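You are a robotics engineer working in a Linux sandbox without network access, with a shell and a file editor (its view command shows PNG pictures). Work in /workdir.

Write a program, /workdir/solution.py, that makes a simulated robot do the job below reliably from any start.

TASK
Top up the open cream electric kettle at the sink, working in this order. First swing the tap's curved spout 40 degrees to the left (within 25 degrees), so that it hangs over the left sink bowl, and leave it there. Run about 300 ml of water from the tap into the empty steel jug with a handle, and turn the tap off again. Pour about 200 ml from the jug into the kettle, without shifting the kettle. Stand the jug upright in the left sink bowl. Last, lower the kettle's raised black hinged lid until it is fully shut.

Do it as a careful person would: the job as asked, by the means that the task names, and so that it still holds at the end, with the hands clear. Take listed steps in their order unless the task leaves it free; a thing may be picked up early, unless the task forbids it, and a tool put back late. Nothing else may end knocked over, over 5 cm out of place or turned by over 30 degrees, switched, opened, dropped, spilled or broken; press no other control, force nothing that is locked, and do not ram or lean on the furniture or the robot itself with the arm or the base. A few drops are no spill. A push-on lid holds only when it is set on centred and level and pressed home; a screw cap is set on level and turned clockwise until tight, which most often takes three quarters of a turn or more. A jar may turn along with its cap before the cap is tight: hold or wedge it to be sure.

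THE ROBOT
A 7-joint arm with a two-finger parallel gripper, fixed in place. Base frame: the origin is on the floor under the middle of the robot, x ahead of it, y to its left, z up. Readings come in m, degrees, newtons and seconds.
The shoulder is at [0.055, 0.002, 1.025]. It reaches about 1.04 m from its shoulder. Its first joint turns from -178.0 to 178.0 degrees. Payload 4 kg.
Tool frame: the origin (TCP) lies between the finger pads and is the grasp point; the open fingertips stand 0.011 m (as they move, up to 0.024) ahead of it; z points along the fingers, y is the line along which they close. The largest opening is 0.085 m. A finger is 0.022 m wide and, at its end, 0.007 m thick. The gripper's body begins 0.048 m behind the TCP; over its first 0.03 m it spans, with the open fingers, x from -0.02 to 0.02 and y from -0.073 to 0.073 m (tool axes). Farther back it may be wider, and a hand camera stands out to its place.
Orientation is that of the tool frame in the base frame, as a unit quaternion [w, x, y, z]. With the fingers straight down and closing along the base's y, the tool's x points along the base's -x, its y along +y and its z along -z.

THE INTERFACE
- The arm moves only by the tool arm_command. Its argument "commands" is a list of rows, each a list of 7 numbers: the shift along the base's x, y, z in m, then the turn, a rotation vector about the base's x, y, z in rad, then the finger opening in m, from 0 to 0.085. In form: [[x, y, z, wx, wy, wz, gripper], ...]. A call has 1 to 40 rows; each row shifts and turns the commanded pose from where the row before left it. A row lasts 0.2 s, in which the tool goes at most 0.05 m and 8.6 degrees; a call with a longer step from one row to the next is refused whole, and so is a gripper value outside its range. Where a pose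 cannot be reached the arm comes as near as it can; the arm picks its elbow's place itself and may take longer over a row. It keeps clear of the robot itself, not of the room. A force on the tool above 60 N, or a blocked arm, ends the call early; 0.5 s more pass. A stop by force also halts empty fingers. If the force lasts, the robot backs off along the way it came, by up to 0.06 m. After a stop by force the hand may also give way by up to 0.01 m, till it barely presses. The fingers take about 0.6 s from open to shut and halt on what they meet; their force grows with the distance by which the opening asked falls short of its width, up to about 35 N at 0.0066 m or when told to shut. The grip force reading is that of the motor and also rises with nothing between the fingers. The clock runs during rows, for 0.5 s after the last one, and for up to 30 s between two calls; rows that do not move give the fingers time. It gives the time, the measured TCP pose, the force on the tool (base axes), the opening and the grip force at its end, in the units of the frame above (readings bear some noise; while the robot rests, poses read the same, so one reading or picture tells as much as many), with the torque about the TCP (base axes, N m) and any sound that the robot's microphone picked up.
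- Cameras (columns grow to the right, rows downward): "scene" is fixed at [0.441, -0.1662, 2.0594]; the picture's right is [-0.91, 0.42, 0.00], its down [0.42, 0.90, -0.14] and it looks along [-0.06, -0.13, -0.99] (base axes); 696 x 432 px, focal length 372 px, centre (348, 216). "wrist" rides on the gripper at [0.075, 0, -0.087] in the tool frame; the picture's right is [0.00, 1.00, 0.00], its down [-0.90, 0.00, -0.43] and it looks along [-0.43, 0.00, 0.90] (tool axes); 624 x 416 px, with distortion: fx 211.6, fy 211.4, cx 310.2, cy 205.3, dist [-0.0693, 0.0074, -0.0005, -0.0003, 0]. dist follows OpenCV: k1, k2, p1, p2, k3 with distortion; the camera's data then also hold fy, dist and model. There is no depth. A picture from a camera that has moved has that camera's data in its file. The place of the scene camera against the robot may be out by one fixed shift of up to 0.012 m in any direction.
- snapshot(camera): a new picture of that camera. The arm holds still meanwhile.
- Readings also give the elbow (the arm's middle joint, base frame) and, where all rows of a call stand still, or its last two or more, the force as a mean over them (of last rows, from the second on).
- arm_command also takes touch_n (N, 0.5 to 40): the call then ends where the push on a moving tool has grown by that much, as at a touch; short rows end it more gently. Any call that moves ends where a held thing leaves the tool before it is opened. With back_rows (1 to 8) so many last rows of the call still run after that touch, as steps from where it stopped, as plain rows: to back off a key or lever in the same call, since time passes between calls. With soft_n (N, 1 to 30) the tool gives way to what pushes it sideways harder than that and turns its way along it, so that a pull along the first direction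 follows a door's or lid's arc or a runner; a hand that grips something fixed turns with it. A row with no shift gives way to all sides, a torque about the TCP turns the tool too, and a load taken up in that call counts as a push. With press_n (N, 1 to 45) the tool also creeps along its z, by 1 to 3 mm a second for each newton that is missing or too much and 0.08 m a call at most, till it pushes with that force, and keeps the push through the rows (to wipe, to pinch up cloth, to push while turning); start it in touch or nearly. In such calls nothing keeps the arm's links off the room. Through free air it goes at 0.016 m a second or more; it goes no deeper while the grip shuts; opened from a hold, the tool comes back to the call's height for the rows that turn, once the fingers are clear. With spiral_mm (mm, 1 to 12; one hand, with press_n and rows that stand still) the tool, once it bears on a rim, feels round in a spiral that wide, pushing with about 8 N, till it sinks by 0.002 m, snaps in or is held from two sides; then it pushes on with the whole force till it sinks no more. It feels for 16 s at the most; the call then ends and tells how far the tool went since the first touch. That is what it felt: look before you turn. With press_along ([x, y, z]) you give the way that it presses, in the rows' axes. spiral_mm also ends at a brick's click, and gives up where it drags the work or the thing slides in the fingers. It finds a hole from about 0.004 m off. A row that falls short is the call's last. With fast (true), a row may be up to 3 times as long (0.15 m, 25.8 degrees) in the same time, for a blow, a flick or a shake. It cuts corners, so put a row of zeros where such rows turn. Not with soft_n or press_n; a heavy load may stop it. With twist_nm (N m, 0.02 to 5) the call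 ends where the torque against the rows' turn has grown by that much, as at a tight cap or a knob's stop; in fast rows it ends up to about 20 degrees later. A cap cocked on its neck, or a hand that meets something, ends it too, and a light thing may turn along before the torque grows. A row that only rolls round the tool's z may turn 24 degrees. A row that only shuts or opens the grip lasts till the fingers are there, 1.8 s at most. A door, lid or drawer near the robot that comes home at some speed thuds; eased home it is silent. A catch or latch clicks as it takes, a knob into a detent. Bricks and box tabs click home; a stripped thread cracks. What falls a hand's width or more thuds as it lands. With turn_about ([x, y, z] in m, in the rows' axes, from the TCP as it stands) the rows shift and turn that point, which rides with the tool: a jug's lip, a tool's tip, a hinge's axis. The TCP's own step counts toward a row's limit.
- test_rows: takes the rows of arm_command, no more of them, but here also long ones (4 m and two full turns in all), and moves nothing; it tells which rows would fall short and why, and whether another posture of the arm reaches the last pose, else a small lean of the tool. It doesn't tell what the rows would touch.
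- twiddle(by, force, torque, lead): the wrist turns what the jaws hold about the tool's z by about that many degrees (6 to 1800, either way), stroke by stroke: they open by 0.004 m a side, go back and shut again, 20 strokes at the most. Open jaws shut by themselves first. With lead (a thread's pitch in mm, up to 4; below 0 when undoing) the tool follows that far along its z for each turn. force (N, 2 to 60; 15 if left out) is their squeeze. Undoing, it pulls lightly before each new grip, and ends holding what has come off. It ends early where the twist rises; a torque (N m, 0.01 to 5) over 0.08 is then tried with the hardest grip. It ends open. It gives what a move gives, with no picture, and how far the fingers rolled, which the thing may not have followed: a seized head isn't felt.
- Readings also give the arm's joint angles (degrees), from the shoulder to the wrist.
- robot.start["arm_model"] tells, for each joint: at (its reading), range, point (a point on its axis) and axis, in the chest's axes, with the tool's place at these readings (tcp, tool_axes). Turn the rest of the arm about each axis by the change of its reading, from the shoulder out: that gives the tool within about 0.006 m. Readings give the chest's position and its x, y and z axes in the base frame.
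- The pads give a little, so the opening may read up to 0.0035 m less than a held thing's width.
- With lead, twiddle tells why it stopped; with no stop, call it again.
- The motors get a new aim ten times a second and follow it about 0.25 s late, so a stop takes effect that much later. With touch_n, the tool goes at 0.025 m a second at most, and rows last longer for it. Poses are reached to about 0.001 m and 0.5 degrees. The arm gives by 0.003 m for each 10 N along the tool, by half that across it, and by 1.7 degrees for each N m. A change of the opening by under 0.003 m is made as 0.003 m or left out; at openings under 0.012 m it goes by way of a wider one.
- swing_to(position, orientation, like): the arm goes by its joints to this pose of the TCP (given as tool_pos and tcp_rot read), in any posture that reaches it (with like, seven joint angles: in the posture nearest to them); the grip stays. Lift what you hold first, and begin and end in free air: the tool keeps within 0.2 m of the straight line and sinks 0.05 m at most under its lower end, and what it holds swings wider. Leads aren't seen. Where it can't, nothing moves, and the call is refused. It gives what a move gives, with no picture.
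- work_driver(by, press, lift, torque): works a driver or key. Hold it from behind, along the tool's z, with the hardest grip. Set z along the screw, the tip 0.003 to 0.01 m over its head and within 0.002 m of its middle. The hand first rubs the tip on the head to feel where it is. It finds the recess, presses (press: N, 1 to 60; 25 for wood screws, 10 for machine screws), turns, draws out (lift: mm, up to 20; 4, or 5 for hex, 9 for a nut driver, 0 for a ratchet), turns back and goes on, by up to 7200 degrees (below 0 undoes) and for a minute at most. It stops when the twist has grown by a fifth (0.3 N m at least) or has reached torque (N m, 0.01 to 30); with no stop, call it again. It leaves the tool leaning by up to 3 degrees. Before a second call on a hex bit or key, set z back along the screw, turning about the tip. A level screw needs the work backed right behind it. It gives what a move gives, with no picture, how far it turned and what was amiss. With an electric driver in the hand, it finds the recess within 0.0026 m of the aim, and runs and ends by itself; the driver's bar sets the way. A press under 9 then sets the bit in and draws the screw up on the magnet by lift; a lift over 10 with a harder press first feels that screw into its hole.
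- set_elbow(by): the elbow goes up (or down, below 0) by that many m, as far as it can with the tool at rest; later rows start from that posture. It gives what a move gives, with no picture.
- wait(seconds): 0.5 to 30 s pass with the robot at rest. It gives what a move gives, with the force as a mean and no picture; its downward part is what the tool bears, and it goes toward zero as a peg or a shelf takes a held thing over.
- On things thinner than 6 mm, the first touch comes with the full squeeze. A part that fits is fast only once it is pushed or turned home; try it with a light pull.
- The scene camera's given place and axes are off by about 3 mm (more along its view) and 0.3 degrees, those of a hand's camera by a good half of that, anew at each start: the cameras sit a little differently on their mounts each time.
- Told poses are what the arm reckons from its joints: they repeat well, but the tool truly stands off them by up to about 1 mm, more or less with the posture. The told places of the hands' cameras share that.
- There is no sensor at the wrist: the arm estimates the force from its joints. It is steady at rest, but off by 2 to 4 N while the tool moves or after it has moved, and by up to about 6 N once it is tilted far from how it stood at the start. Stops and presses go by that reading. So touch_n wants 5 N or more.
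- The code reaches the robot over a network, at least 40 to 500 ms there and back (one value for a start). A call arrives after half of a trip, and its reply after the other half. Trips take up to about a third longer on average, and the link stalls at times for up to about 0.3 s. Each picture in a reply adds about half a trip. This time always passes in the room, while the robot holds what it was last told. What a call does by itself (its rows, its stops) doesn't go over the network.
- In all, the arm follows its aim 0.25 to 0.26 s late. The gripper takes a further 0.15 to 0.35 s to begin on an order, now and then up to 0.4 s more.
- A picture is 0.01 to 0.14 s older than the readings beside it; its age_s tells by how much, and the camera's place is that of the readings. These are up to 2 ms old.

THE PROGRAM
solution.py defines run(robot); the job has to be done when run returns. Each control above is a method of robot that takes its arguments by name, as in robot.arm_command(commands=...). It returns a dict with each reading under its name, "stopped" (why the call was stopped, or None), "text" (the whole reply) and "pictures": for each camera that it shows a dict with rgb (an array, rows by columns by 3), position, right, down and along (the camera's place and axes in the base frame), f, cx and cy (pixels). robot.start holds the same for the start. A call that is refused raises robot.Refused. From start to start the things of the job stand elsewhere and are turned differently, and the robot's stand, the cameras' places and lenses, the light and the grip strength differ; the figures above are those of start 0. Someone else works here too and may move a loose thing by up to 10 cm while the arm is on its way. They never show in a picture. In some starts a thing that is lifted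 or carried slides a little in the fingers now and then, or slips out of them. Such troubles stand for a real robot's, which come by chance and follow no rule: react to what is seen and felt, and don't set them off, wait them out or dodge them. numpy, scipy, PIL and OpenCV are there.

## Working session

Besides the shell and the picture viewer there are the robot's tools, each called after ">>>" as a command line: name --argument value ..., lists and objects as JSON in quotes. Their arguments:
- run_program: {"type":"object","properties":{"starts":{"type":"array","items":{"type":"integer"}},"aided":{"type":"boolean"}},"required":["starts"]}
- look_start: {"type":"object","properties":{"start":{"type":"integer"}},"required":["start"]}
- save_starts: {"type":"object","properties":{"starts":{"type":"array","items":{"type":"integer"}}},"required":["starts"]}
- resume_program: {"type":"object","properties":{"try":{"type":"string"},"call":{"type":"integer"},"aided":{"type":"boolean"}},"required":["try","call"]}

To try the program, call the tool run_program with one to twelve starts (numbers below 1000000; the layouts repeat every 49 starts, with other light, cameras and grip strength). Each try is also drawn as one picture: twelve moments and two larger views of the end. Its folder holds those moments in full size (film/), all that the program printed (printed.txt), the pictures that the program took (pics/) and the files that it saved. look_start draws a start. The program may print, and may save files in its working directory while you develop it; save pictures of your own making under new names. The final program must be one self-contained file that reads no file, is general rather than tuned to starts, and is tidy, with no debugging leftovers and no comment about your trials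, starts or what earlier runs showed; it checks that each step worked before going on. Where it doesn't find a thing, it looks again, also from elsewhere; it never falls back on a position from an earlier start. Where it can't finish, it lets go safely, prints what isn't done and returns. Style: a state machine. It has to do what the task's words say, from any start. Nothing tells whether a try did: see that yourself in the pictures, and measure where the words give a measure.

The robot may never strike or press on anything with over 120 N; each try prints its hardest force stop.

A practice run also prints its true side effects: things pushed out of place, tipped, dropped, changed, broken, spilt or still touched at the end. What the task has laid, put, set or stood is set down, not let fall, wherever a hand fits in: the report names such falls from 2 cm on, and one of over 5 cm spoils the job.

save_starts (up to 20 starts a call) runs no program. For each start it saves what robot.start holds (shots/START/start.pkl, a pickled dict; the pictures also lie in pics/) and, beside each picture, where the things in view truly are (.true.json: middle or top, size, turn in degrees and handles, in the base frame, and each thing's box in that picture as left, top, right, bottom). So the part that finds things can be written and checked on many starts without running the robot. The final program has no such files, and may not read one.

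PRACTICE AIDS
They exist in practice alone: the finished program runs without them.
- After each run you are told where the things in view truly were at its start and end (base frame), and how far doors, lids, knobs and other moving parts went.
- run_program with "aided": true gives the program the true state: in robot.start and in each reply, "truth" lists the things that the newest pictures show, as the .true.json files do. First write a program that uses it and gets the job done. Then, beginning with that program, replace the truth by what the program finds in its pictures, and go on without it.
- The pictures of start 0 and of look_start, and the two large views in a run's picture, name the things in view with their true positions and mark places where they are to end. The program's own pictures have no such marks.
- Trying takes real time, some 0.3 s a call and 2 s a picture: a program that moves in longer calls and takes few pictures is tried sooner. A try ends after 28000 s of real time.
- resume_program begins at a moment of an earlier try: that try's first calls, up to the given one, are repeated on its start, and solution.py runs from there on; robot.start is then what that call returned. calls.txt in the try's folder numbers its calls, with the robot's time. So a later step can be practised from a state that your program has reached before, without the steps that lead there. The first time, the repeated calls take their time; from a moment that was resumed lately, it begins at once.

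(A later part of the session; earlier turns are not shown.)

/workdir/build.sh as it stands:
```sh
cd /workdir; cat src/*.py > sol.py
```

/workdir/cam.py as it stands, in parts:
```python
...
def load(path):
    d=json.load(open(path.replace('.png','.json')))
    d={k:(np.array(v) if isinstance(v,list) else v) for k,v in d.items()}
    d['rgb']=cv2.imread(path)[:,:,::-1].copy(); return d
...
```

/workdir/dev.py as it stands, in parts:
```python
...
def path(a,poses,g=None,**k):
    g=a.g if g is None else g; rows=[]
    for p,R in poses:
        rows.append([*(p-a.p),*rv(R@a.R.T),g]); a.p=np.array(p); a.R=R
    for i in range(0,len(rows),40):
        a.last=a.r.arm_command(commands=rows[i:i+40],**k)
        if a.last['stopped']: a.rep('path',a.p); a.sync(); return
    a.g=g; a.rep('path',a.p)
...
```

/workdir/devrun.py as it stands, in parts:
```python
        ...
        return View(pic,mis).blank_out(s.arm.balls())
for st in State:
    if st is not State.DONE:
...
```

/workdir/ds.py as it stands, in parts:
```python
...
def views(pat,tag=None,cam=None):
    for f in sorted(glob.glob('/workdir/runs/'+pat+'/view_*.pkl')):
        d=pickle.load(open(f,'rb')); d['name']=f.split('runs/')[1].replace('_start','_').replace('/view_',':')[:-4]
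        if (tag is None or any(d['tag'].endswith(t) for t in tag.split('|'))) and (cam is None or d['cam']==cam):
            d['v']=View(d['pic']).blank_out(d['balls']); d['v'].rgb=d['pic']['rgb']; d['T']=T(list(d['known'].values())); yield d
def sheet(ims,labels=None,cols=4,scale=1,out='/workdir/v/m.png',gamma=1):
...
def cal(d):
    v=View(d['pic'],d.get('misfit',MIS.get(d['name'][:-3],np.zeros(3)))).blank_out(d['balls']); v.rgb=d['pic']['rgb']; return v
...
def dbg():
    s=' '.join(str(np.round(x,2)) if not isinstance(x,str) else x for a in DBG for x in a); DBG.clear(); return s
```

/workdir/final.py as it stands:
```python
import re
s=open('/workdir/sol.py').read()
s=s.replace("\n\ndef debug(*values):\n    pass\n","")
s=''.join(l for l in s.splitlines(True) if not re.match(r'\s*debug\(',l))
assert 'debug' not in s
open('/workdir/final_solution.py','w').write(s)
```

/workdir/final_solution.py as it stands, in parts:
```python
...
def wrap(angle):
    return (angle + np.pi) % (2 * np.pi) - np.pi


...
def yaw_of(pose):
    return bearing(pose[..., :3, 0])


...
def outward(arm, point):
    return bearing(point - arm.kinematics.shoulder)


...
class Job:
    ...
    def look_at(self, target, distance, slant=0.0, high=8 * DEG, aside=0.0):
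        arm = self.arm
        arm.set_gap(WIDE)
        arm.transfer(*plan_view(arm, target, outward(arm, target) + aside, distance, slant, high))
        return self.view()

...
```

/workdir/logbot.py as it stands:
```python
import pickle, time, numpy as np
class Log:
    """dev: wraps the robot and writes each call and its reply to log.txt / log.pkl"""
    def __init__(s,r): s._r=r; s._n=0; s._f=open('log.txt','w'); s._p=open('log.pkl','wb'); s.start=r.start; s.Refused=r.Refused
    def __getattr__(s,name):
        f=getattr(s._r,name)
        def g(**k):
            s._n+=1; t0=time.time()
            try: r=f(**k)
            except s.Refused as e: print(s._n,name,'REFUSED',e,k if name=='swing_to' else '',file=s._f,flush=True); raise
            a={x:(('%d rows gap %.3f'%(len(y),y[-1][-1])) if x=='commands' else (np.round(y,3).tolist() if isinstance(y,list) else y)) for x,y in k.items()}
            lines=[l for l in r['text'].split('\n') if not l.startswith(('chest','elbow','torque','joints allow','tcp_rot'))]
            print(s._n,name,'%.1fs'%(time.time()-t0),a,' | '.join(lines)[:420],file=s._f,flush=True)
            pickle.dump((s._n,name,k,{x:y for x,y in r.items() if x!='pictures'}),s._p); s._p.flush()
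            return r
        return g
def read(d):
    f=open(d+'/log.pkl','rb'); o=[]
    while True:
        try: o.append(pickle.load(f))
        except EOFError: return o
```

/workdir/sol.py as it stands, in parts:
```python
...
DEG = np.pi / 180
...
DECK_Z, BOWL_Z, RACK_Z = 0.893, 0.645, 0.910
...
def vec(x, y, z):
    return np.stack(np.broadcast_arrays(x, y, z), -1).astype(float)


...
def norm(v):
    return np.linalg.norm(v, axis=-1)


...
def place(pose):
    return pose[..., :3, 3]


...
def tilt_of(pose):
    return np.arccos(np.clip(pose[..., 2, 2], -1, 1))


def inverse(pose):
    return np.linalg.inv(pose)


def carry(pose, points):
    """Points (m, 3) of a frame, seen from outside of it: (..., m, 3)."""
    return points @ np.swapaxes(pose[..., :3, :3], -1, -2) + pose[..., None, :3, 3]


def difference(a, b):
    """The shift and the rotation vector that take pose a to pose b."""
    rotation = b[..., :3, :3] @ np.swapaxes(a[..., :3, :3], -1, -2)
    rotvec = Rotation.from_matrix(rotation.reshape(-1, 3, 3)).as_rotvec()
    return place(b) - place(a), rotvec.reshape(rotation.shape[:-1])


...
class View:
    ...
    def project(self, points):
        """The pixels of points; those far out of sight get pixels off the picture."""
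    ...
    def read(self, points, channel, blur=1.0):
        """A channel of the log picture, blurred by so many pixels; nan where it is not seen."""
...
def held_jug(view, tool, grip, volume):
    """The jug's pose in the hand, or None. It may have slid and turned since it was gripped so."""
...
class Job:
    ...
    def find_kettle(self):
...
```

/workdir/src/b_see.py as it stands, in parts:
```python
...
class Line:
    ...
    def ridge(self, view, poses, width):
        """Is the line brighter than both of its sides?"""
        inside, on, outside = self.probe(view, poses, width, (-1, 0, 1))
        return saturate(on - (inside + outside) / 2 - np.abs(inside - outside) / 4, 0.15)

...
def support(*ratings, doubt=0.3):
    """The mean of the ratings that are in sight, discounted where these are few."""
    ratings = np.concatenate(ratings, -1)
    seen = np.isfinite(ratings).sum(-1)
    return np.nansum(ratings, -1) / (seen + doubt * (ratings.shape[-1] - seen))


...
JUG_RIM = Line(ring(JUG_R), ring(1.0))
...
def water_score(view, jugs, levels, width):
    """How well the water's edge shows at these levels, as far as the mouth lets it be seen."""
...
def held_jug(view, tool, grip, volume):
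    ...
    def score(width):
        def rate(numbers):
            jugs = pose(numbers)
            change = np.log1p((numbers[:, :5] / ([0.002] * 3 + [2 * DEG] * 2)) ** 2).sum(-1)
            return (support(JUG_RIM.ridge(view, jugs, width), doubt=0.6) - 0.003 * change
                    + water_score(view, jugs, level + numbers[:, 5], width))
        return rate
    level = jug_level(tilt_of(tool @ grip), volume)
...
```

```bash
cd /workdir && export OMP_NUM_THREADS=1 OPENBLAS_NUM_THREADS=1; cp sol.py sol_run.py; cat > t14.py <<'E'
from ds import *
from logbot import read
import sys
for a in sys.argv[1:]:
  for r in sorted(glob.glob('/workdir/runs/'+a)):
    L=read(r); print(r[-12:],'grip N %.0f'%max(x[3].get('gripper_force',0) for x in L))
    for f in sorted(glob.glob(r+'/view_*.pkl')):
        d=pickle.load(open(f,'rb'))
        if not d['tag'].endswith('check_grip'): continue
        j=[t for t in d['truth'] if t['name']=='steel jug']
        if j: print('   ',f[-6:-4],'%-14s'%d['tag'][:14],'lean %.0f'%(180-tilt_of(d['tool'])/DEG),'centre',(carry(inverse(d['tool']),np.array([j[0]['centre']]))[0]*1e3).round(0),'tilt',j[0].get('tilt'),'foot',j[0].get('foot_top_z'))
E
python3 t14.py '023_*' 024_start211 024_start214 024_start231 024_start208
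```

```text
023_start204 grip N 21
    06 fetch_jug.pick lean 18 centre [-25.  44.  23.] tilt 2 foot [0.936, 1.041]
    07 place_jug.chec lean 18 centre [-25.  44.  23.] tilt 1 foot [0.682, 0.786]
    15 take_jug.pick_ lean 17 centre [-24. -43.  25.] tilt 2 foot [0.67, 0.776]
    16 carry_jug.chec lean 17 centre [-24. -44.  25.] tilt 2 foot [0.976, 1.082]
    17 carry_jug.chec lean 17 centre [-24. -45.  24.] tilt 2 foot [0.977, 1.081]
    18 carry_jug.chec lean 37 centre [-23. -45.  24.] tilt 34 foot [0.958, 1.128]
    19 pour.check_fir lean 44 centre [-23. -45.  25.] tilt 41 foot [0.869, 1.048]
    20 pour.agreed.he lean 44 centre [-24. -44.  25.] tilt 41 foot [0.87, 1.048]
    21 place_jug.chec lean 17 centre [-25. -45.  25.] tilt 2 foot [0.681, 0.787]
023_start205 grip N 30
    06 fetch_jug.pick lean 15 centre [11. 61. 33.] tilt 2 foot [0.936, 1.041]
    07 place_jug.chec lean 15 centre [12. 59. 33.] tilt 2 foot [0.682, 0.787]
    19 take_jug.pick_ lean 17 centre [ 14. -55.  34.] tilt 2 foot [0.672, 0.775]
    20 carry_jug.chec lean 17 centre [ 13. -55.  33.] tilt 2 foot [0.979, 1.083]
    21 carry_jug.chec lean 17 centre [ 13. -52.  33.] tilt 2 foot [0.977, 1.082]
    22 carry_jug.chec lean 30 centre [ 12. -52.  34.] tilt 34 foot [0.946, 1.122]
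    23 pour.check_fir lean 36 centre [ 12. -51.  34.] tilt 41 foot [0.866, 1.051]
    24 pour.agreed.he lean 37 centre [ 12. -51.  34.] tilt 42 foot [0.865, 1.051]
    25 place_jug.chec lean 17 centre [ 14. -53.  35.] tilt 2 foot [0.683, 0.788]
023_start206 grip N 27
    06 fetch_jug.pick lean 22 centre [-27.  45.  20.] tilt 2 foot [0.936, 1.04]
    07 place_jug.chec lean 22 centre [-28.  45.  20.] tilt 2 foot [0.683, 0.786]
    16 take_jug.pick_ lean 17 centre [-25.  52.  23.] tilt 2 foot [0.672, 0.776]
    17 carry_jug.chec lean 17 centre [-25.  52.  23.] tilt 2 foot [0.977, 1.081]
    18 carry_jug.chec lean 17 centre [-25.  51.  23.] tilt 2 foot [0.977, 1.081]
    19 carry_jug.chec lean 39 centre [-24.  52.  23.] tilt 33 foot [0.866, 1.034]
    20 pour.check_fir lean 47 centre [-24.  52.  23.] tilt 42 foot [0.846, 1.022]
    21 pour.agreed.he lean 47 centre [-24.  52.  23.] tilt 42 foot [0.844, 1.021]
    22 place_jug.chec lean 17 centre [-25.  53.  23.] tilt 2 foot [0.683, 0.787]
024_start211 grip N 26
    06 fetch_jug.pick lean 30 centre [-30.  40.  16.] tilt 2 foot [0.935, 1.041]
    07 place_jug.chec lean 30 centre [-29.  40.  16.] tilt 2 foot [0.682, 0.787]
    15 take_jug.pick_ lean 17 centre [-24. -44.  22.] tilt 2 foot [0.671, 0.776]
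    16 carry_jug.chec lean 17 centre [-24. -43.  23.] tilt 2 foot [0.979, 1.083]
    17 carry_jug.chec lean 17 centre [-24. -44.  22.] tilt 2 foot [0.979, 1.082]
    18 carry_jug.chec lean 32 centre [-24. -44.  23.] tilt 33 foot [0.901, 1.084]
    19 pour.check_fir lean 39 centre [-24. -44.  23.] tilt 41 foot [0.843, 1.037]
    20 pour.agreed.he lean 39 centre [-23. -44.  22.] tilt 42 foot [0.843, 1.038]
    21 place_jug.chec lean 17 centre [-23. -44.  22.] tilt 2 foot [0.685, 0.789]
024_start214 grip N 43
    09 fetch_jug.pick lean 18 centre [-25.  55.  20.] tilt 1 foot [0.938, 1.04]
    10 place_jug.chec lean 18 centre [-25.  55.  20.] tilt 1 foot [0.685, 0.788]
    18 take_jug.pick_ lean 17 centre [-25.  52.  22.] tilt 2 foot [0.671, 0.775]
    19 carry_jug.chec lean 17 centre [-25.  52.  21.] tilt 1 foot [0.979, 1.082]
    20 carry_jug.chec lean 17 centre [-25.  52.  22.] tilt 2 foot [0.977, 1.081]
    21 carry_jug.chec lean 35 centre [-24.  52.  22.] tilt 33 foot [0.954, 1.105]
    22 pour.check_fir lean 43 centre [-25.  53.  22.] tilt 41 foot [0.885, 1.041]
    23 pour.agreed.he lean 43 centre [-25.  53.  22.] tilt 42 foot [0.884, 1.041]
    24 place_jug.chec lean 17 centre [-25.  53.  22.] tilt 2 foot [0.682, 0.787]
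024_start231 grip N 40
    06 fetch_jug.pick lean 30 centre [-30.  45.  14.] tilt 0 foot [0.939, 1.041]
    07 place_jug.chec lean 30 centre [-31.  45.  14.] tilt 1 foot [0.685, 0.788]
    15 take_jug.pick_ lean 15 centre [-23.  52.  24.] tilt 2 foot [0.672, 0.776]
    16 carry_jug.chec lean 15 centre [-22.  51.  24.] tilt 2 foot [0.978, 1.082]
    17 carry_jug.chec lean 15 centre [-23.  52.  23.] tilt 2 foot [0.978, 1.082]
    18 carry_jug.chec lean 36 centre [-23.  52.  24.] tilt 34 foot [0.983, 1.135]
    19 pour.check_fir lean 43 centre [-22.  52.  24.] tilt 42 foot [0.907, 1.063]
    20 pour.agreed.he lean 43 centre [-23.  52.  23.] tilt 41 foot [0.906, 1.062]
    21 place_jug.chec lean 15 centre [-22.  52.  23.] tilt 2 foot [0.682, 0.786]
024_start208 grip N 27
    06 fetch_jug.pick lean 15 centre [-15.  67.  26.] tilt 2 foot [0.934, 1.041]
    07 place_jug.chec lean 15 centre [-15.  68.  25.] tilt 1 foot [0.682, 0.787]
    15 take_jug.pick_ lean 17 centre [-22.  62.  23.] tilt 2 foot [0.67, 0.776]
    16 carry_jug.chec lean 17 centre [-22.  61.  23.] tilt 2 foot [0.977, 1.083]
    17 carry_jug.chec lean 17 centre [-23.  61.  23.] tilt 2 foot [0.977, 1.083]
    18 carry_jug.chec lean 24 centre [-22.  62.  22.] tilt 33 foot [0.96, 1.115]
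    19 pour.check_fir lean 33 centre [-23.  61.  23.] tilt 43 foot [0.922, 1.084]
    20 pour.agreed.he lean 33 centre [-22.  62.  23.] tilt 43 foot [0.922, 1.083]
    21 place_jug.chec lean 19 centre [-21.  60.  23.] tilt 6 foot [0.681, 0.801]
```

```bash
cd /workdir && export OMP_NUM_THREADS=1 OPENBLAS_NUM_THREADS=1; cat > t15.py <<'E'
from ds import *
import sys,time
E=[]
for a in sys.argv[1:]:
    last=None
    for d in views(a,tag='check_grip'):
        v=cal(d); j=[t for t in d['truth'] if t['name']=='steel jug']
        if not j: continue
        if 'pick_up' in d['tag']: first=d['grip']
        t0=time.time(); g=held_jug(v,d['tool'],first,d['in_jug']); t0=time.time()-t0
        if g is None: print(d['name'],'NONE',dbg()); continue
        c=carry(inverse(d['tool']),np.array([j[0]['centre']]))[0]
        e=(carry(g,np.array([[0.0185,0,-0.049]]))[0]-c)*1e3; e0=(carry(first,np.array([[0.0185,0,-0.049]]))[0]-c)*1e3
        s,r=difference(first,g); tl=tilt_of(d['tool']@g)/DEG-j[0].get('tilt',0); E.append([*e,tl,norm(s)*1e3,norm(r)/DEG]); o=dbg()
        if norm(s)>0.006 or norm(r)>4*DEG or norm(e0)>9: print(d['name'],d['tag'][:14],'err',e.round(0),'err0',e0.round(0),'tilt err %.1f'%tl,'change %.1f %.1f'%(norm(s)*1e3,norm(r)/DEG),o,'%.1fs'%t0,flush=True)
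E=np.array(E); print(len(E),'mean',E.mean(0).round(1),'rms',np.sqrt((E**2).mean(0)).round(1),'median',np.median(np.abs(E),0).round(1))
E
(python3 t15.py '024_*' > v/a.txt &) ; python3 t15.py '023_*' '019_*' '015_*'; sleep 20; cat v/a.txt
```

```text
023_204:15 take_jug.pick_ err [ 0. -3.  4.] err0 [ 0. -2. -3.] tilt err -0.6 change 6.9 1.6 held 0.46 [-0.22  0.04  8.1 ] [-1.55  0.18] 0.6s
023_204:17 carry_jug.chec err [-0. -2.  5.] err0 [-0. -0. -3.] tilt err 0.6 change 6.9 2.9 held 0.46 [-0.82 -0.3   9.44] [-2.63  1.3 ] 0.6s
023_204:21 place_jug.chec err [-0. -1.  3.] err0 [ 0. -1. -3.] tilt err -0.1 change 6.6 1.8 held 0.51 [-0.53 -0.22  7.41] [-1.62 -0.88] 0.7s
023_206:20 pour.check_fir err [-2.  7.  3.] err0 [-2.  3. -1.] tilt err -4.9 change 6.3 3.0 held 0.54 [-0.45  3.04  7.71] [ 2.11 -2.17] 0.7s
019_202:06 fetch_jug.pick err [-2.  6. -3.] err0 [ -4.   0. -20.] tilt err 0.6 change 10.9 10.7 held 0.43 [0.2  2.57 7.83] [-4.66  9.61] 0.7s
019_202:07 place_jug.chec err [-1.  3. -1.] err0 [ -4.  -0. -21.] tilt err -0.0 change 13.9 11.7 held 0.46 [-1.43  1.09 11.86] [-6.7  9.6] 0.7s
019_202:15 take_jug.pick_ err [-2.  6.  3.] err0 [-2.  2. -2.] tilt err -0.4 change 6.3 1.4 held 0.55 [0.59 3.03 6.36] [ 1.39 -0.3 ] 0.7s
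019_204:15 take_jug.pick_ err [ 0. -1.  3.] err0 [  2.  -4. -13.] tilt err -2.3 change 14.3 7.8 held 0.4 [-1.69 -0.63  8.65] [7.05 3.39] 0.7s
019_204:16 carry_jug.chec err [-1. -3.  7.] err0 [  8.  -8. -31.] tilt err -3.9 change 38.4 8.1 held 0.43 [-7.69  0.08 30.83] [7.96 1.64] 0.7s
019_204:17 place_jug.chec err [ 0. -2.  4.] err0 [  8. -10. -34.] tilt err -2.3 change 36.9 10.6 held 0.45 [-6.47  1.76 28.27] [10.    3.38] 0.7s
019_204:21 take_jug.pick_ err [-0.  2.  2.] err0 [ -2.  -0. -10.] tilt err -1.8 change 9.1 4.2 held 0.46 [1.55 0.47 7.9 ] [0.88 4.09] 0.7s
019_204:22 carry_jug.chec err [1. 3. 0.] err0 [  2.  -4. -17.] tilt err -1.2 change 13.7 10.5 held 0.43 [-0.77  1.8   7.12] [5.07 9.14] 0.6s
019_204:23 carry_jug.chec err [-1.  0.  4.] err0 [  2.  -4. -17.] tilt err -0.6 change 17.1 9.5 held 0.44 [-3.39  0.33 11.14] [3.72 8.78] 0.7s
019_204:24 carry_jug.chec err [-1. -0.  3.] err0 [ -1.  -2. -31.] tilt err -1.7 change 28.0 10.9 held 0.51 [-4.47  1.13 27.75] [-2.5  10.56] 0.7s
019_204:25 place_jug.chec err [-4. -6.  1.] err0 [  5. -12. -47.] tilt err 2.5 change 47.6 10.7 held 0.29 [-4.92 -1.38 38.07] [9.41 5.02] 0.7s
79 mean [-1.2  0.4  1.  -0.9  6.1  2.5] rms [ 1.8  2.8  2.2  1.6 10.1  3.8] median [1.2 2.  1.6 1.  4.  1.5]
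024_208:18 carry_jug.chec err [-1.  8.  7.] err0 [-2. -1. -0.] tilt err -2.6 change 10.2 4.5 held 0.52 [-0.28  6.86 11.85] [ 2.7  -3.63] 0.6s
024_209:07 place_jug.chec err [-1. -5. -3.] err0 [-4.  0. -4.] tilt err 0.5 change 4.1 6.6 held 0.48 [ 0.05 -3.51 -0.14] [-0.06 -6.58] 0.7s
024_209:16 carry_jug.chec err [-5.  2.  7.] err0 [ 12.   5. -42.] tilt err -3.1 change 49.7 7.9 held 0.48 [-11.91   0.15  42.52] [5.11 5.97] 0.7s
024_209:17 place_jug.chec err [-2. -2. -0.] err0 [ 10.  -0. -39.] tilt err -1.6 change 39.9 1.9 held 0.48 [-10.82  -1.36  37.13] [1.12 1.48] 0.7s
024_209:21 take_jug.pick_ err [-4. -5. -1.] err0 [-6. -5. -6.] tilt err -0.3 change 4.3 2.9 held 0.47 [ 0.81 -0.94  2.45] [-2.91  0.1 ] 0.6s
024_209:22 carry_jug.chec err [-4. -4. -2.] err0 [-5. -4. -6.] tilt err -0.4 change 4.4 3.6 held 0.37 [ 1.38 -1.1   1.5 ] [-3.5   0.84] 0.7s
024_209:24 carry_jug.chec err [-4. -6.  0.] err0 [-4. -4. -5.] tilt err -2.1 change 6.2 1.9 held 0.47 [ 0.34 -2.98  3.91] [-1.88  0.26] 0.6s
024_209:25 pour.check_fir err [ -6. -11.   4.] err0 [-4. -4. -6.] tilt err -2.3 change 13.1 2.9 held 0.44 [-0.15 -8.5   6.84] [-0.3   2.93] 0.6s
024_209:27 place_jug.chec err [-4. -8.  2.] err0 [-5. -4. -5.] tilt err 2.6 change 7.6 1.5 held 0.53 [-0.02 -3.67  7.33] [-0.68 -1.3 ] 0.6s
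024_231:17 carry_jug.chec err [-4.  6.  4.] err0 [-2.  0. -1.] tilt err 0.8 change 7.4 3.0 held 0.39 [-1.05  4.79  7.68] [ 1.98 -2.24] 0.7s
48 mean [-1.4 -0.5  1.  -0.7  5.3  1.7] rms [ 2.2  3.3  2.2  1.3 10.1  2.3] median [1.5 1.8 1.1 1.1 3.1 1.1]
```

```bash
cd /workdir && export OMP_NUM_THREADS=1 OPENBLAS_NUM_THREADS=1; python3 - <<'E'
p='src/b_see.py'; s=open(p).read()
a='''            return (support(JUG_RIM.ridge(view, jugs, width), doubt=0.6) - 0.003 * change
                    + water_score(view, jugs, level + numbers[:, 5], width))
'''
b='''            off_the_fingers = (numbers[:, 1] / 0.002) ** 2
            return (support(JUG_RIM.ridge(view, jugs, width), doubt=0.6) - 0.004 * change
                    - 0.02 * off_the_fingers + water_score(view, jugs, level + numbers[:, 5], width))
'''
assert a in s; open(p,'w').write(s.replace(a,b))
E
sh build.sh; (python3 t15.py '024_*' > v/a.txt &) ; python3 t15.py '023_*' '019_*' '015_*'; sleep 5; cat v/a.txt
```

```text
023_204:15 take_jug.pick_ err [ 0. -2.  3.] err0 [ 0. -2. -3.] tilt err -1.1 change 6.2 1.0 held 0.46 [0.2  0.45 6.58] [-0.88 -0.41] 0.6s
023_204:17 carry_jug.chec err [ 0. -1.  4.] err0 [-0. -0. -3.] tilt err -0.3 change 6.2 2.0 held 0.46 [-0.36  0.12  7.92] [-1.9   0.73] 0.6s
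019_202:06 fetch_jug.pick err [-2.  5. -3.] err0 [ -4.   0. -20.] tilt err 0.0 change 11.6 10.1 held 0.43 [0.02 1.95 8.82] [-4.49  9.09] 0.7s
019_202:07 place_jug.chec err [-2.  3. -1.] err0 [ -4.  -0. -21.] tilt err -0.1 change 14.0 11.6 held 0.46 [-1.41  0.96 12.01] [-6.61  9.52] 0.7s
019_204:15 take_jug.pick_ err [1. 0. 1.] err0 [  2.  -4. -13.] tilt err -1.6 change 12.9 8.5 held 0.4 [-0.93 -0.02  6.52] [7.93 3.16] 0.6s
019_204:16 carry_jug.chec err [-1. -4.  7.] err0 [  8.  -8. -31.] tilt err -3.9 change 38.6 8.0 held 0.43 [-7.81 -0.05 31.11] [7.84 1.61] 0.6s
019_204:17 place_jug.chec err [ 0. -2.  3.] err0 [  8. -10. -34.] tilt err -1.9 change 36.7 11.1 held 0.45 [-5.71  1.48 27.41] [10.72  2.77] 0.7s
019_204:21 take_jug.pick_ err [-0.  1.  2.] err0 [ -2.  -0. -10.] tilt err -1.8 change 9.2 4.1 held 0.46 [1.56 0.27 8.05] [0.93 4.03] 0.7s
019_204:22 carry_jug.chec err [-0.  0.  3.] err0 [  2.  -4. -17.] tilt err -3.1 change 16.6 8.4 held 0.42 [-1.59  0.05 11.24] [4.3  7.19] 0.7s
019_204:23 carry_jug.chec err [-1.  0.  4.] err0 [  2.  -4. -17.] tilt err -0.7 change 17.2 9.5 held 0.44 [-3.36  0.24 11.17] [3.8  8.74] 0.7s
019_204:24 carry_jug.chec err [-1. -0.  3.] err0 [ -1.  -2. -31.] tilt err -1.6 change 27.9 10.8 held 0.5 [-4.41  1.06 27.64] [-2.38 10.57] 0.7s
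019_204:25 place_jug.chec err [-1. -3.  6.] err0 [  5. -12. -47.] tilt err -2.0 change 48.2 13.8 held 0.33 [-5.64  1.   38.74] [ 7.65 11.46] 0.7s
79 mean [-1.1  0.4  0.8 -1.1  5.6  2.3] rms [ 1.6  2.1  1.9  1.5 10.   3.8] median [1.1 1.5 1.1 1.1 3.3 1.2]
024_209:07 place_jug.chec err [-2. -3. -2.] err0 [-4.  0. -4.] tilt err -0.5 change 3.9 5.6 held 0.47 [-0.19 -1.61  0.67] [ 0.81 -5.53] 0.7s
024_209:16 carry_jug.chec err [-4.  2.  7.] err0 [ 12.   5. -42.] tilt err -3.1 change 49.6 7.9 held 0.47 [-11.86   0.11  42.38] [5.18 5.97] 0.7s
024_209:17 place_jug.chec err [-2. -1.  1.] err0 [ 10.  -0. -39.] tilt err -1.4 change 40.8 1.8 held 0.48 [-11.27  -0.77  38.64] [0.42 1.79] 0.7s
024_209:21 take_jug.pick_ err [-4. -4. -1.] err0 [-6. -5. -6.] tilt err -0.1 change 3.9 3.0 held 0.47 [ 0.96 -0.6   1.91] [-3.01  0.24] 0.7s
024_209:22 carry_jug.chec err [-4. -3. -2.] err0 [-5. -4. -6.] tilt err -0.4 change 3.8 3.6 held 0.36 [ 1.37 -0.68  1.05] [-3.55  0.79] 0.7s
48 mean [-1.2 -0.4  0.6 -0.8  4.3  1.6] rms [1.9 1.9 1.7 1.1 9.6 2.1] median [1.5 1.3 1.1 1.1 2.5 1.1]
```

```bash
cd /workdir && export OMP_NUM_THREADS=1 OPENBLAS_NUM_THREADS=1; cp sol.py sol_run.py; cat > t16.py <<'E'
from ds import *
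import sys
ims=[];lab=[]
for pat in sys.argv[1:]:
    for d in views(pat,tag='shut_lid.find_kettle.look_at'):
        v=cal(d); k=d['kettle']; g=np.linspace(-.2,.2,380); P=vec(*np.meshgrid(g,-g),0.)@d['sink'][:3,:3].T+[*place(k)[:2],BOWL_Z+0.05]
        px=v.project(P).astype(np.float32); ims.append(cv2.remap(v.rgb,px[...,0],px[...,1],cv2.INTER_CUBIC)); lab.append(d['name'])
sheet(ims,lab,cols=4,gamma=0.8)
E
python3 t16.py '019_*' '023_*' '024_*'
```

```text
(no output)
```

View /workdir/v/m.png

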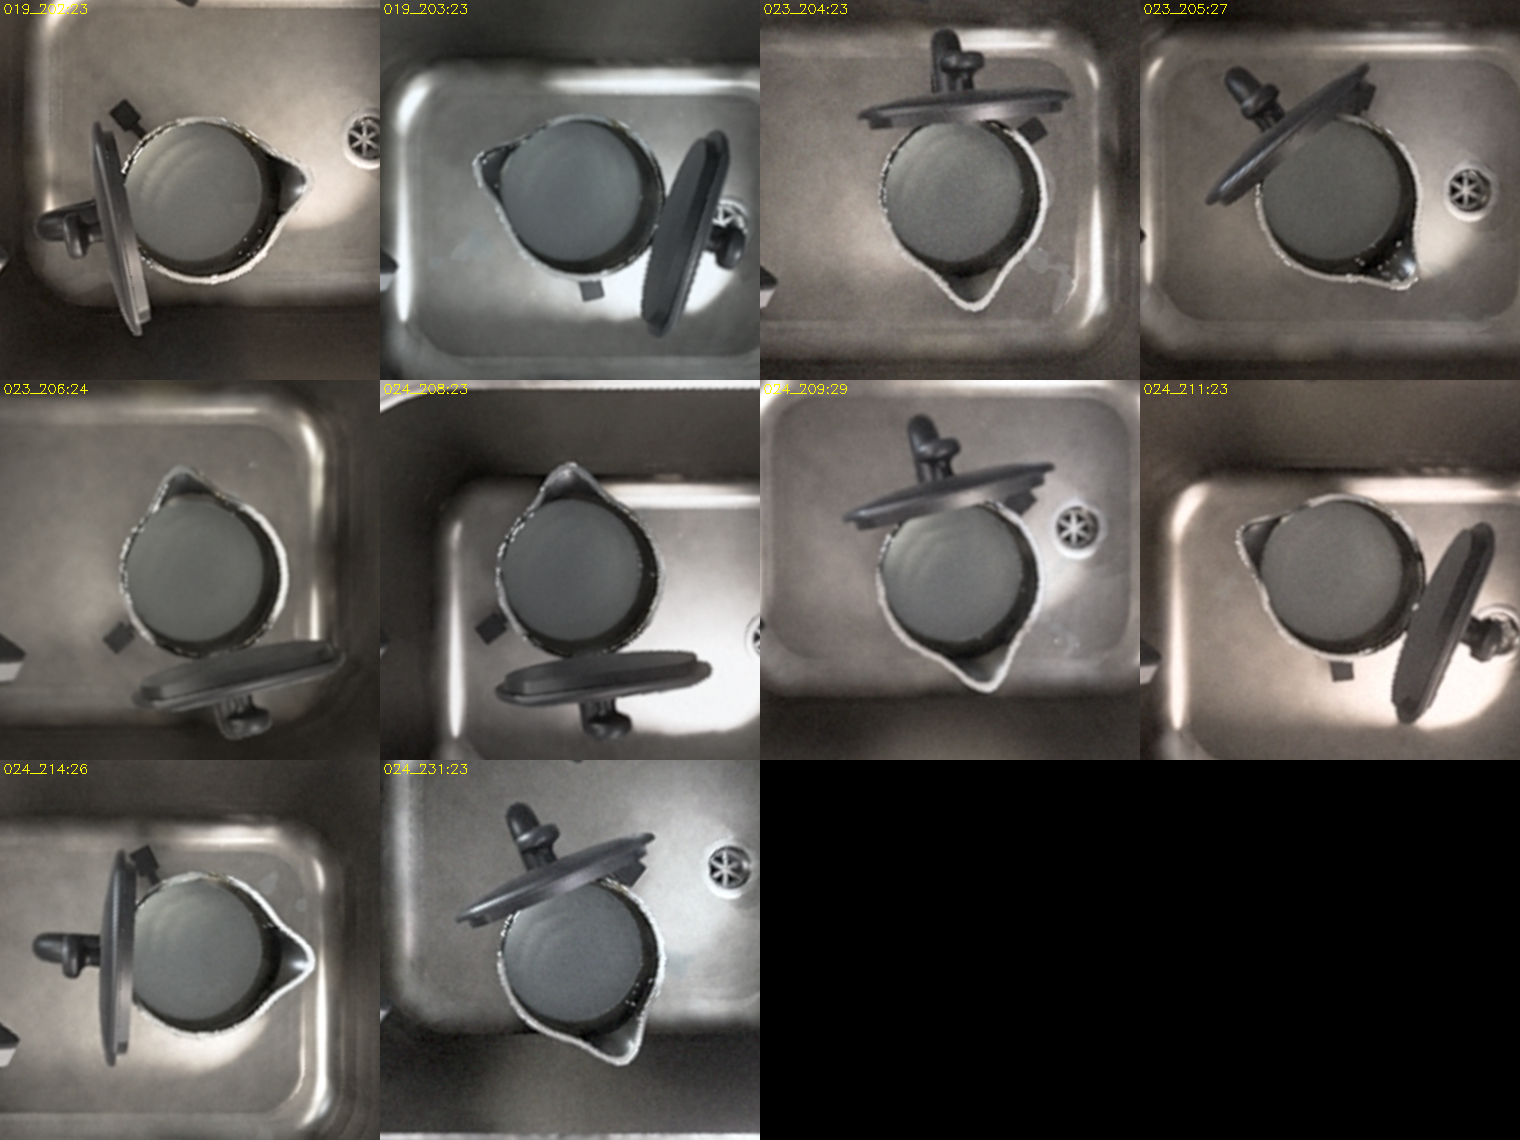

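```bash
cd /workdir && cp devrun.py devrun_plain.py && python3 - <<'E'
p='devrun.py'; s=open(p).read()
s=s.replace("for st in State:","""    def find_kettle(s):
        super().find_kettle()
        import os
        if os.path.exists('/workdir/LEVELS'): s.levels()
    def levels(s):
        k=s.room.kettle
        for a in (-45,0,45):
            az=yaw_of(k)+a*DEG
            if abs(wrap(az-outward(s.arm,place(k))))>100*DEG: az=outward(s.arm,place(k))+(a*1.5)*DEG
            try: s.look_at(place(k),0.19,24*DEG,20*DEG,wrap(az-outward(s.arm,place(k))))
            except s.troubles as e: print('levels',e,file=F)
for st in State:""",1)
open(p,'w').write(s)
E
touch LEVELS
```

```text
(no output)
```

>>> run_program --starts '[207,253,210,212,213]' --aided true

```text
start 207: the program ran to its end; ended at 358 s after 139 calls; force stops 0; side effects: none; picture: runs/025_start207/film.png
truly, at the start (base frame, m): tap spout middle [0.46, -0.655, 1.193], turned to 0.0 degrees (shut 0.0, open 75.0); steel jug middle [0.839, -0.127, 0.96], turned -145.0 degrees; kettle middle [0.132, -0.718, 0.743], turned 15.0 degrees; left sink bowl top [0.474, -0.382, 0.645], turned -135.0 degrees; kettle lid middle [0.152, -0.712, 0.901], turned to 81.8 degrees (shut 0.0, open 82.0)
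truly, at the end (base frame, m): tap spout middle [0.52, -0.634, 1.193], turned to -39.8 degrees (shut 0.0, open 75.0); steel jug middle [0.512, -0.391, 0.695], turned -156.0 degrees; kettle middle [0.132, -0.718, 0.743], turned 15.0 degrees; left sink bowl top [0.474, -0.382, 0.645], turned -135.0 degrees; kettle lid middle [0.104, -0.725, 0.844], turned to -0.0 degrees (shut 0.0, open 82.0); tap lever middle [0.476, -0.712, 0.967], turned to -0.0 degrees (shut 0.0, open 50.0); kettle switch middle [0.18, -0.805, 0.667], turned to 0.0 degrees (shut 0.0, open 14.0); washing-up liquid bottle middle [0.442, -0.883, 1.01], turned -129.0 degrees; bottle cap middle [0.442, -0.883, 1.13], turned -129.0 degrees
truly, parts that move: tap spout turns from 0 (shut) to 75 (open) degrees: 0 at the start, -39.8 to 0 on the way, -39.8 at the end; kettle lid turns from 0 (shut) to 82 (open) degrees: 81.8 at the start, -0 to 81.8 on the way, -0 at the end; spray head turns from 0 (shut) to 30 (open) degrees: 10 at the start, 10 to 10 on the way, 10 at the end; teal tongs arm turns from -3 (shut) to 4 (open) degrees: -3 at the start, -3 to -3 on the way, -3 at the end; tongs arm turns from 0 (shut) to 20 (open) degrees: -0 at the start, -0 to -0 on the way, -0 at the end; tap lever turns from 0 (shut) to 50 (open) degrees: 0 at the start, 0 to 0 on the way, -0 at the end; kettle switch turns from 0 (shut) to 14 (open) degrees: 0 at the start, 0 to 0 on the way, 0 at the end
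Ran about 297 ml and poured about 195 ml.
The job is done.

start 253: the program ran to its end; ended at 91 s after 36 calls; force stops 0; side effects: none; picture: runs/025_start253/film.png
truly, at the start (base frame, m): tap spout middle [0.46, -0.513, 1.193], turned to 0.0 degrees (shut 0.0, open 75.0); steel jug middle [0.761, 0.064, 0.96], turned -32.0 degrees; kettle middle [0.26, -0.6, 0.743], turned 50.0 degrees; left sink bowl top [0.474, -0.24, 0.645], turned -135.0 degrees; kettle lid middle [0.273, -0.583, 0.901], turned to 81.8 degrees (shut 0.0, open 82.0); drain tray middle [0.866, -0.002, 0.923], turned -130.0 degrees; teal tongs arm middle [0.834, -0.206, 1.047], turned to -3.0 degrees (shut -3.0, open 4.0)
truly, at the end (base frame, m): tap spout middle [0.52, -0.492, 1.193], turned to -39.8 degrees (shut 0.0, open 75.0); steel jug middle [0.555, -0.357, 0.695], turned -149.0 degrees; kettle middle [0.26, -0.6, 0.743], turned 50.0 degrees; kettle lid middle [0.273, -0.583, 0.901], turned to 81.8 degrees (shut 0.0, open 82.0); spray head middle [0.525, -0.363, 1.056], turned to 10.0 degrees (shut 0.0, open 30.0); tap lever middle [0.476, -0.57, 0.967], turned to 0.0 degrees (shut 0.0, open 50.0); kettle switch middle [0.349, -0.643, 0.667], turned to 0.0 degrees (shut 0.0, open 14.0); washing-up liquid bottle middle [0.499, -0.684, 1.01], turned -129.0 degrees
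truly, parts that move: tap spout turns from 0 (shut) to 75 (open) degrees: 0 at the start, -39.8 to 0.2 on the way, -39.8 at the end; kettle lid turns from 0 (shut) to 82 (open) degrees: 81.8 at the start, 81.8 to 81.8 on the way, 81.8 at the end; teal tongs arm turns from -3 (shut) to 4 (open) degrees: -3 at the start, -3 to -3 on the way, -3 at the end; spray head turns from 0 (shut) to 30 (open) degrees: 10 at the start, 10 to 10 on the way, 10 at the end; tap lever turns from 0 (shut) to 50 (open) degrees: 0 at the start, 0 to 0 on the way, 0 at the end; tongs arm turns from 0 (shut) to 20 (open) degrees: -0 at the start, -0 to -0 on the way, -0 at the end; kettle switch turns from 0 (shut) to 14 (open) degrees: 0 at the start, 0 to 0 on the way, 0 at the end
Trying to stand the jug in the left bowl: found no clear way to set the jug down.
Trying to stand the jug in the left bowl: found no clear way to set the jug down.
Trying to stand the jug in the left bowl: found no clear way to set the jug down.
Trying to stand the jug in the left bowl: found no clear way to set the jug down.
Trying to stand the jug in the left bowl: found no clear way to set the jug down.
Trying to stand the jug in the left bowl: found no clear way to set the jug down.
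Trying to stand the jug in the left bowl: found no clear way to set the jug down.
Ran about 0 ml and poured about 0 ml.
Not done: run the water into the jug; pour into the kettle; stand the jug in the left bowl; shut the lid.

start 210: the program ran to its end; ended at 393 s after 147 calls; force stops 0; side effects: none; picture: runs/025_start210/film.png
truly, at the start (base frame, m): tap spout middle [0.495, -0.62, 1.193], turned to 0.0 degrees (shut 0.0, open 75.0); steel jug middle [0.816, -0.041, 0.96], turned 95.0 degrees; kettle middle [0.182, -0.659, 0.743], turned 110.0 degrees; left sink bowl top [0.509, -0.346, 0.645], turned -135.0 degrees; kettle lid middle [0.174, -0.639, 0.901], turned to 81.8 degrees (shut 0.0, open 82.0)
truly, at the end (base frame, m): tap spout middle [0.555, -0.598, 1.193], turned to -39.4 degrees (shut 0.0, open 75.0); steel jug middle [0.529, -0.384, 0.695], turned 94.0 degrees; kettle middle [0.182, -0.659, 0.743], turned 110.0 degrees; left sink bowl top [0.509, -0.346, 0.645], turned -135.0 degrees; kettle lid middle [0.191, -0.686, 0.844], turned to -0.0 degrees (shut 0.0, open 82.0); tap lever middle [0.511, -0.676, 0.967], turned to -0.0 degrees (shut 0.0, open 50.0); washing-up liquid bottle middle [0.474, -0.851, 1.01], turned -129.0 degrees; kettle switch middle [0.264, -0.603, 0.667], turned to 0.0 degrees (shut 0.0, open 14.0); bottle cap middle [0.474, -0.851, 1.13], turned -129.0 degrees; spray head middle [0.559, -0.469, 1.056], turned to 10.0 degrees (shut 0.0, open 30.0)
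truly, parts that move: tap spout turns from 0 (shut) to 75 (open) degrees: 0 at the start, -39.4 to 0.3 on the way, -39.4 at the end; kettle lid turns from 0 (shut) to 82 (open) degrees: 81.8 at the start, -0 to 81.8 on the way, -0 at the end; spray head turns from 0 (shut) to 30 (open) degrees: 10 at the start, 10 to 10 on the way, 10 at the end; teal tongs arm turns from -3 (shut) to 4 (open) degrees: -3 at the start, -3 to -3 on the way, -3 at the end; tongs arm turns from 0 (shut) to 20 (open) degrees: -0 at the start, -0 to -0 on the way, -0 at the end; tap lever turns from 0 (shut) to 50 (open) degrees: 0 at the start, 0 to 0 on the way, -0 at the end; kettle switch turns from 0 (shut) to 14 (open) degrees: 0 at the start, 0 to 0 on the way, 0 at the end
Ran about 291 ml and poured about 200 ml.
The job is done.

start 212: the program ran to its end; ended at 395 s after 151 calls; force stops 0; side effects: none; picture: runs/025_start212/film.png
truly, at the start (base frame, m): tap spout middle [0.425, -0.549, 1.193], turned to 0.0 degrees (shut 0.0, open 75.0); steel jug middle [0.815, 0.092, 0.96], turned 84.0 degrees; kettle middle [0.095, -0.531, 0.743], turned 87.0 degrees; left sink bowl top [0.438, -0.276, 0.645], turned -135.0 degrees; kettle lid middle [0.096, -0.51, 0.901], turned to 81.8 degrees (shut 0.0, open 82.0)
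truly, at the end (base frame, m): tap spout middle [0.487, -0.528, 1.193], turned to -40.6 degrees (shut 0.0, open 75.0); steel jug middle [0.46, -0.314, 0.695], turned 75.0 degrees; kettle middle [0.095, -0.531, 0.743], turned 87.0 degrees; left sink bowl top [0.438, -0.276, 0.645], turned -135.0 degrees; kettle lid middle [0.093, -0.559, 0.844], turned to -0.0 degrees (shut 0.0, open 82.0); tap lever middle [0.44, -0.606, 0.967], turned to -0.0 degrees (shut 0.0, open 50.0); kettle switch middle [0.193, -0.513, 0.667], turned to 0.0 degrees (shut 0.0, open 14.0); spray head middle [0.493, -0.398, 1.056], turned to 10.0 degrees (shut 0.0, open 30.0); washing-up liquid bottle middle [0.459, -0.725, 1.01], turned -129.0 degrees; bottle cap middle [0.459, -0.725, 1.13], turned -129.0 degrees
truly, parts that move: tap spout turns from 0 (shut) to 75 (open) degrees: 0 at the start, -40.6 to 0 on the way, -40.6 at the end; kettle lid turns from 0 (shut) to 82 (open) degrees: 81.8 at the start, -0 to 81.8 on the way, -0 at the end; spray head turns from 0 (shut) to 30 (open) degrees: 10 at the start, 10 to 10 on the way, 10 at the end; tap lever turns from 0 (shut) to 50 (open) degrees: 0 at the start, 0 to 0 on the way, -0 at the end; teal tongs arm turns from -3 (shut) to 4 (open) degrees: -3 at the start, -3 to -3 on the way, -3 at the end; tongs arm turns from 0 (shut) to 20 (open) degrees: -0 at the start, -0 to -0 on the way, -0 at the end; kettle switch turns from 0 (shut) to 14 (open) degrees: 0 at the start, 0 to 0 on the way, 0 at the end
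Ran about 289 ml and poured about 181 ml.
The job is done.

start 213: the program ran to its end; ended at 530 s after 188 calls; force stops 0; side effects: none; picture: runs/025_start213/film.png
truly, at the start (base frame, m): tap spout middle [0.425, -0.62, 1.193], turned to 0.0 degrees (shut 0.0, open 75.0); steel jug middle [0.773, -0.012, 0.96], turned -103.0 degrees; kettle middle [0.057, -0.649, 0.743], turned 120.0 degrees; left sink bowl top [0.438, -0.346, 0.645], turned -135.0 degrees; kettle lid middle [0.045, -0.63, 0.901], turned to 81.8 degrees (shut 0.0, open 82.0)
truly, at the end (base frame, m): tap spout middle [0.485, -0.598, 1.193], turned to -39.4 degrees (shut 0.0, open 75.0); steel jug middle [0.48, -0.364, 0.695], turned -175.0 degrees; kettle middle [0.058, -0.643, 0.743], turned 116.0 degrees; left sink bowl top [0.438, -0.346, 0.645], turned -135.0 degrees; kettle lid middle [0.07, -0.669, 0.844], turned to -0.0 degrees (shut 0.0, open 82.0); kettle switch middle [0.134, -0.58, 0.667], turned to 0.0 degrees (shut 0.0, open 14.0); tap lever middle [0.44, -0.676, 0.967], turned to -0.0 degrees (shut 0.0, open 50.0); washing-up liquid bottle middle [0.459, -0.795, 1.01], turned -129.0 degrees; bottle cap middle [0.459, -0.795, 1.13], turned -129.0 degrees; spray head middle [0.489, -0.469, 1.056], turned to 10.0 degrees (shut 0.0, open 30.0)
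truly, parts that move: tap spout turns from 0 (shut) to 75 (open) degrees: 0 at the start, -39.5 to 0.4 on the way, -39.4 at the end; kettle lid turns from 0 (shut) to 82 (open) degrees: 81.8 at the start, -0 to 81.8 on the way, -0 at the end; spray head turns from 0 (shut) to 30 (open) degrees: 10 at the start, 10 to 10 on the way, 10 at the end; tap lever turns from 0 (shut) to 50 (open) degrees: 0 at the start, 0 to 0.1 on the way, -0 at the end; teal tongs arm turns from -3 (shut) to 4 (open) degrees: -3 at the start, -3 to -3 on the way, -3 at the end; tongs arm turns from 0 (shut) to 20 (open) degrees: -0 at the start, -0 to -0 on the way, -0 at the end; kettle switch turns from 0 (shut) to 14 (open) degrees: 0 at the start, 0 to 0 on the way, 0 at the end
Trying to take the full jug: the jug gives way in the fingers.
Ran about 295 ml and poured about 182 ml.
The job is done.
```

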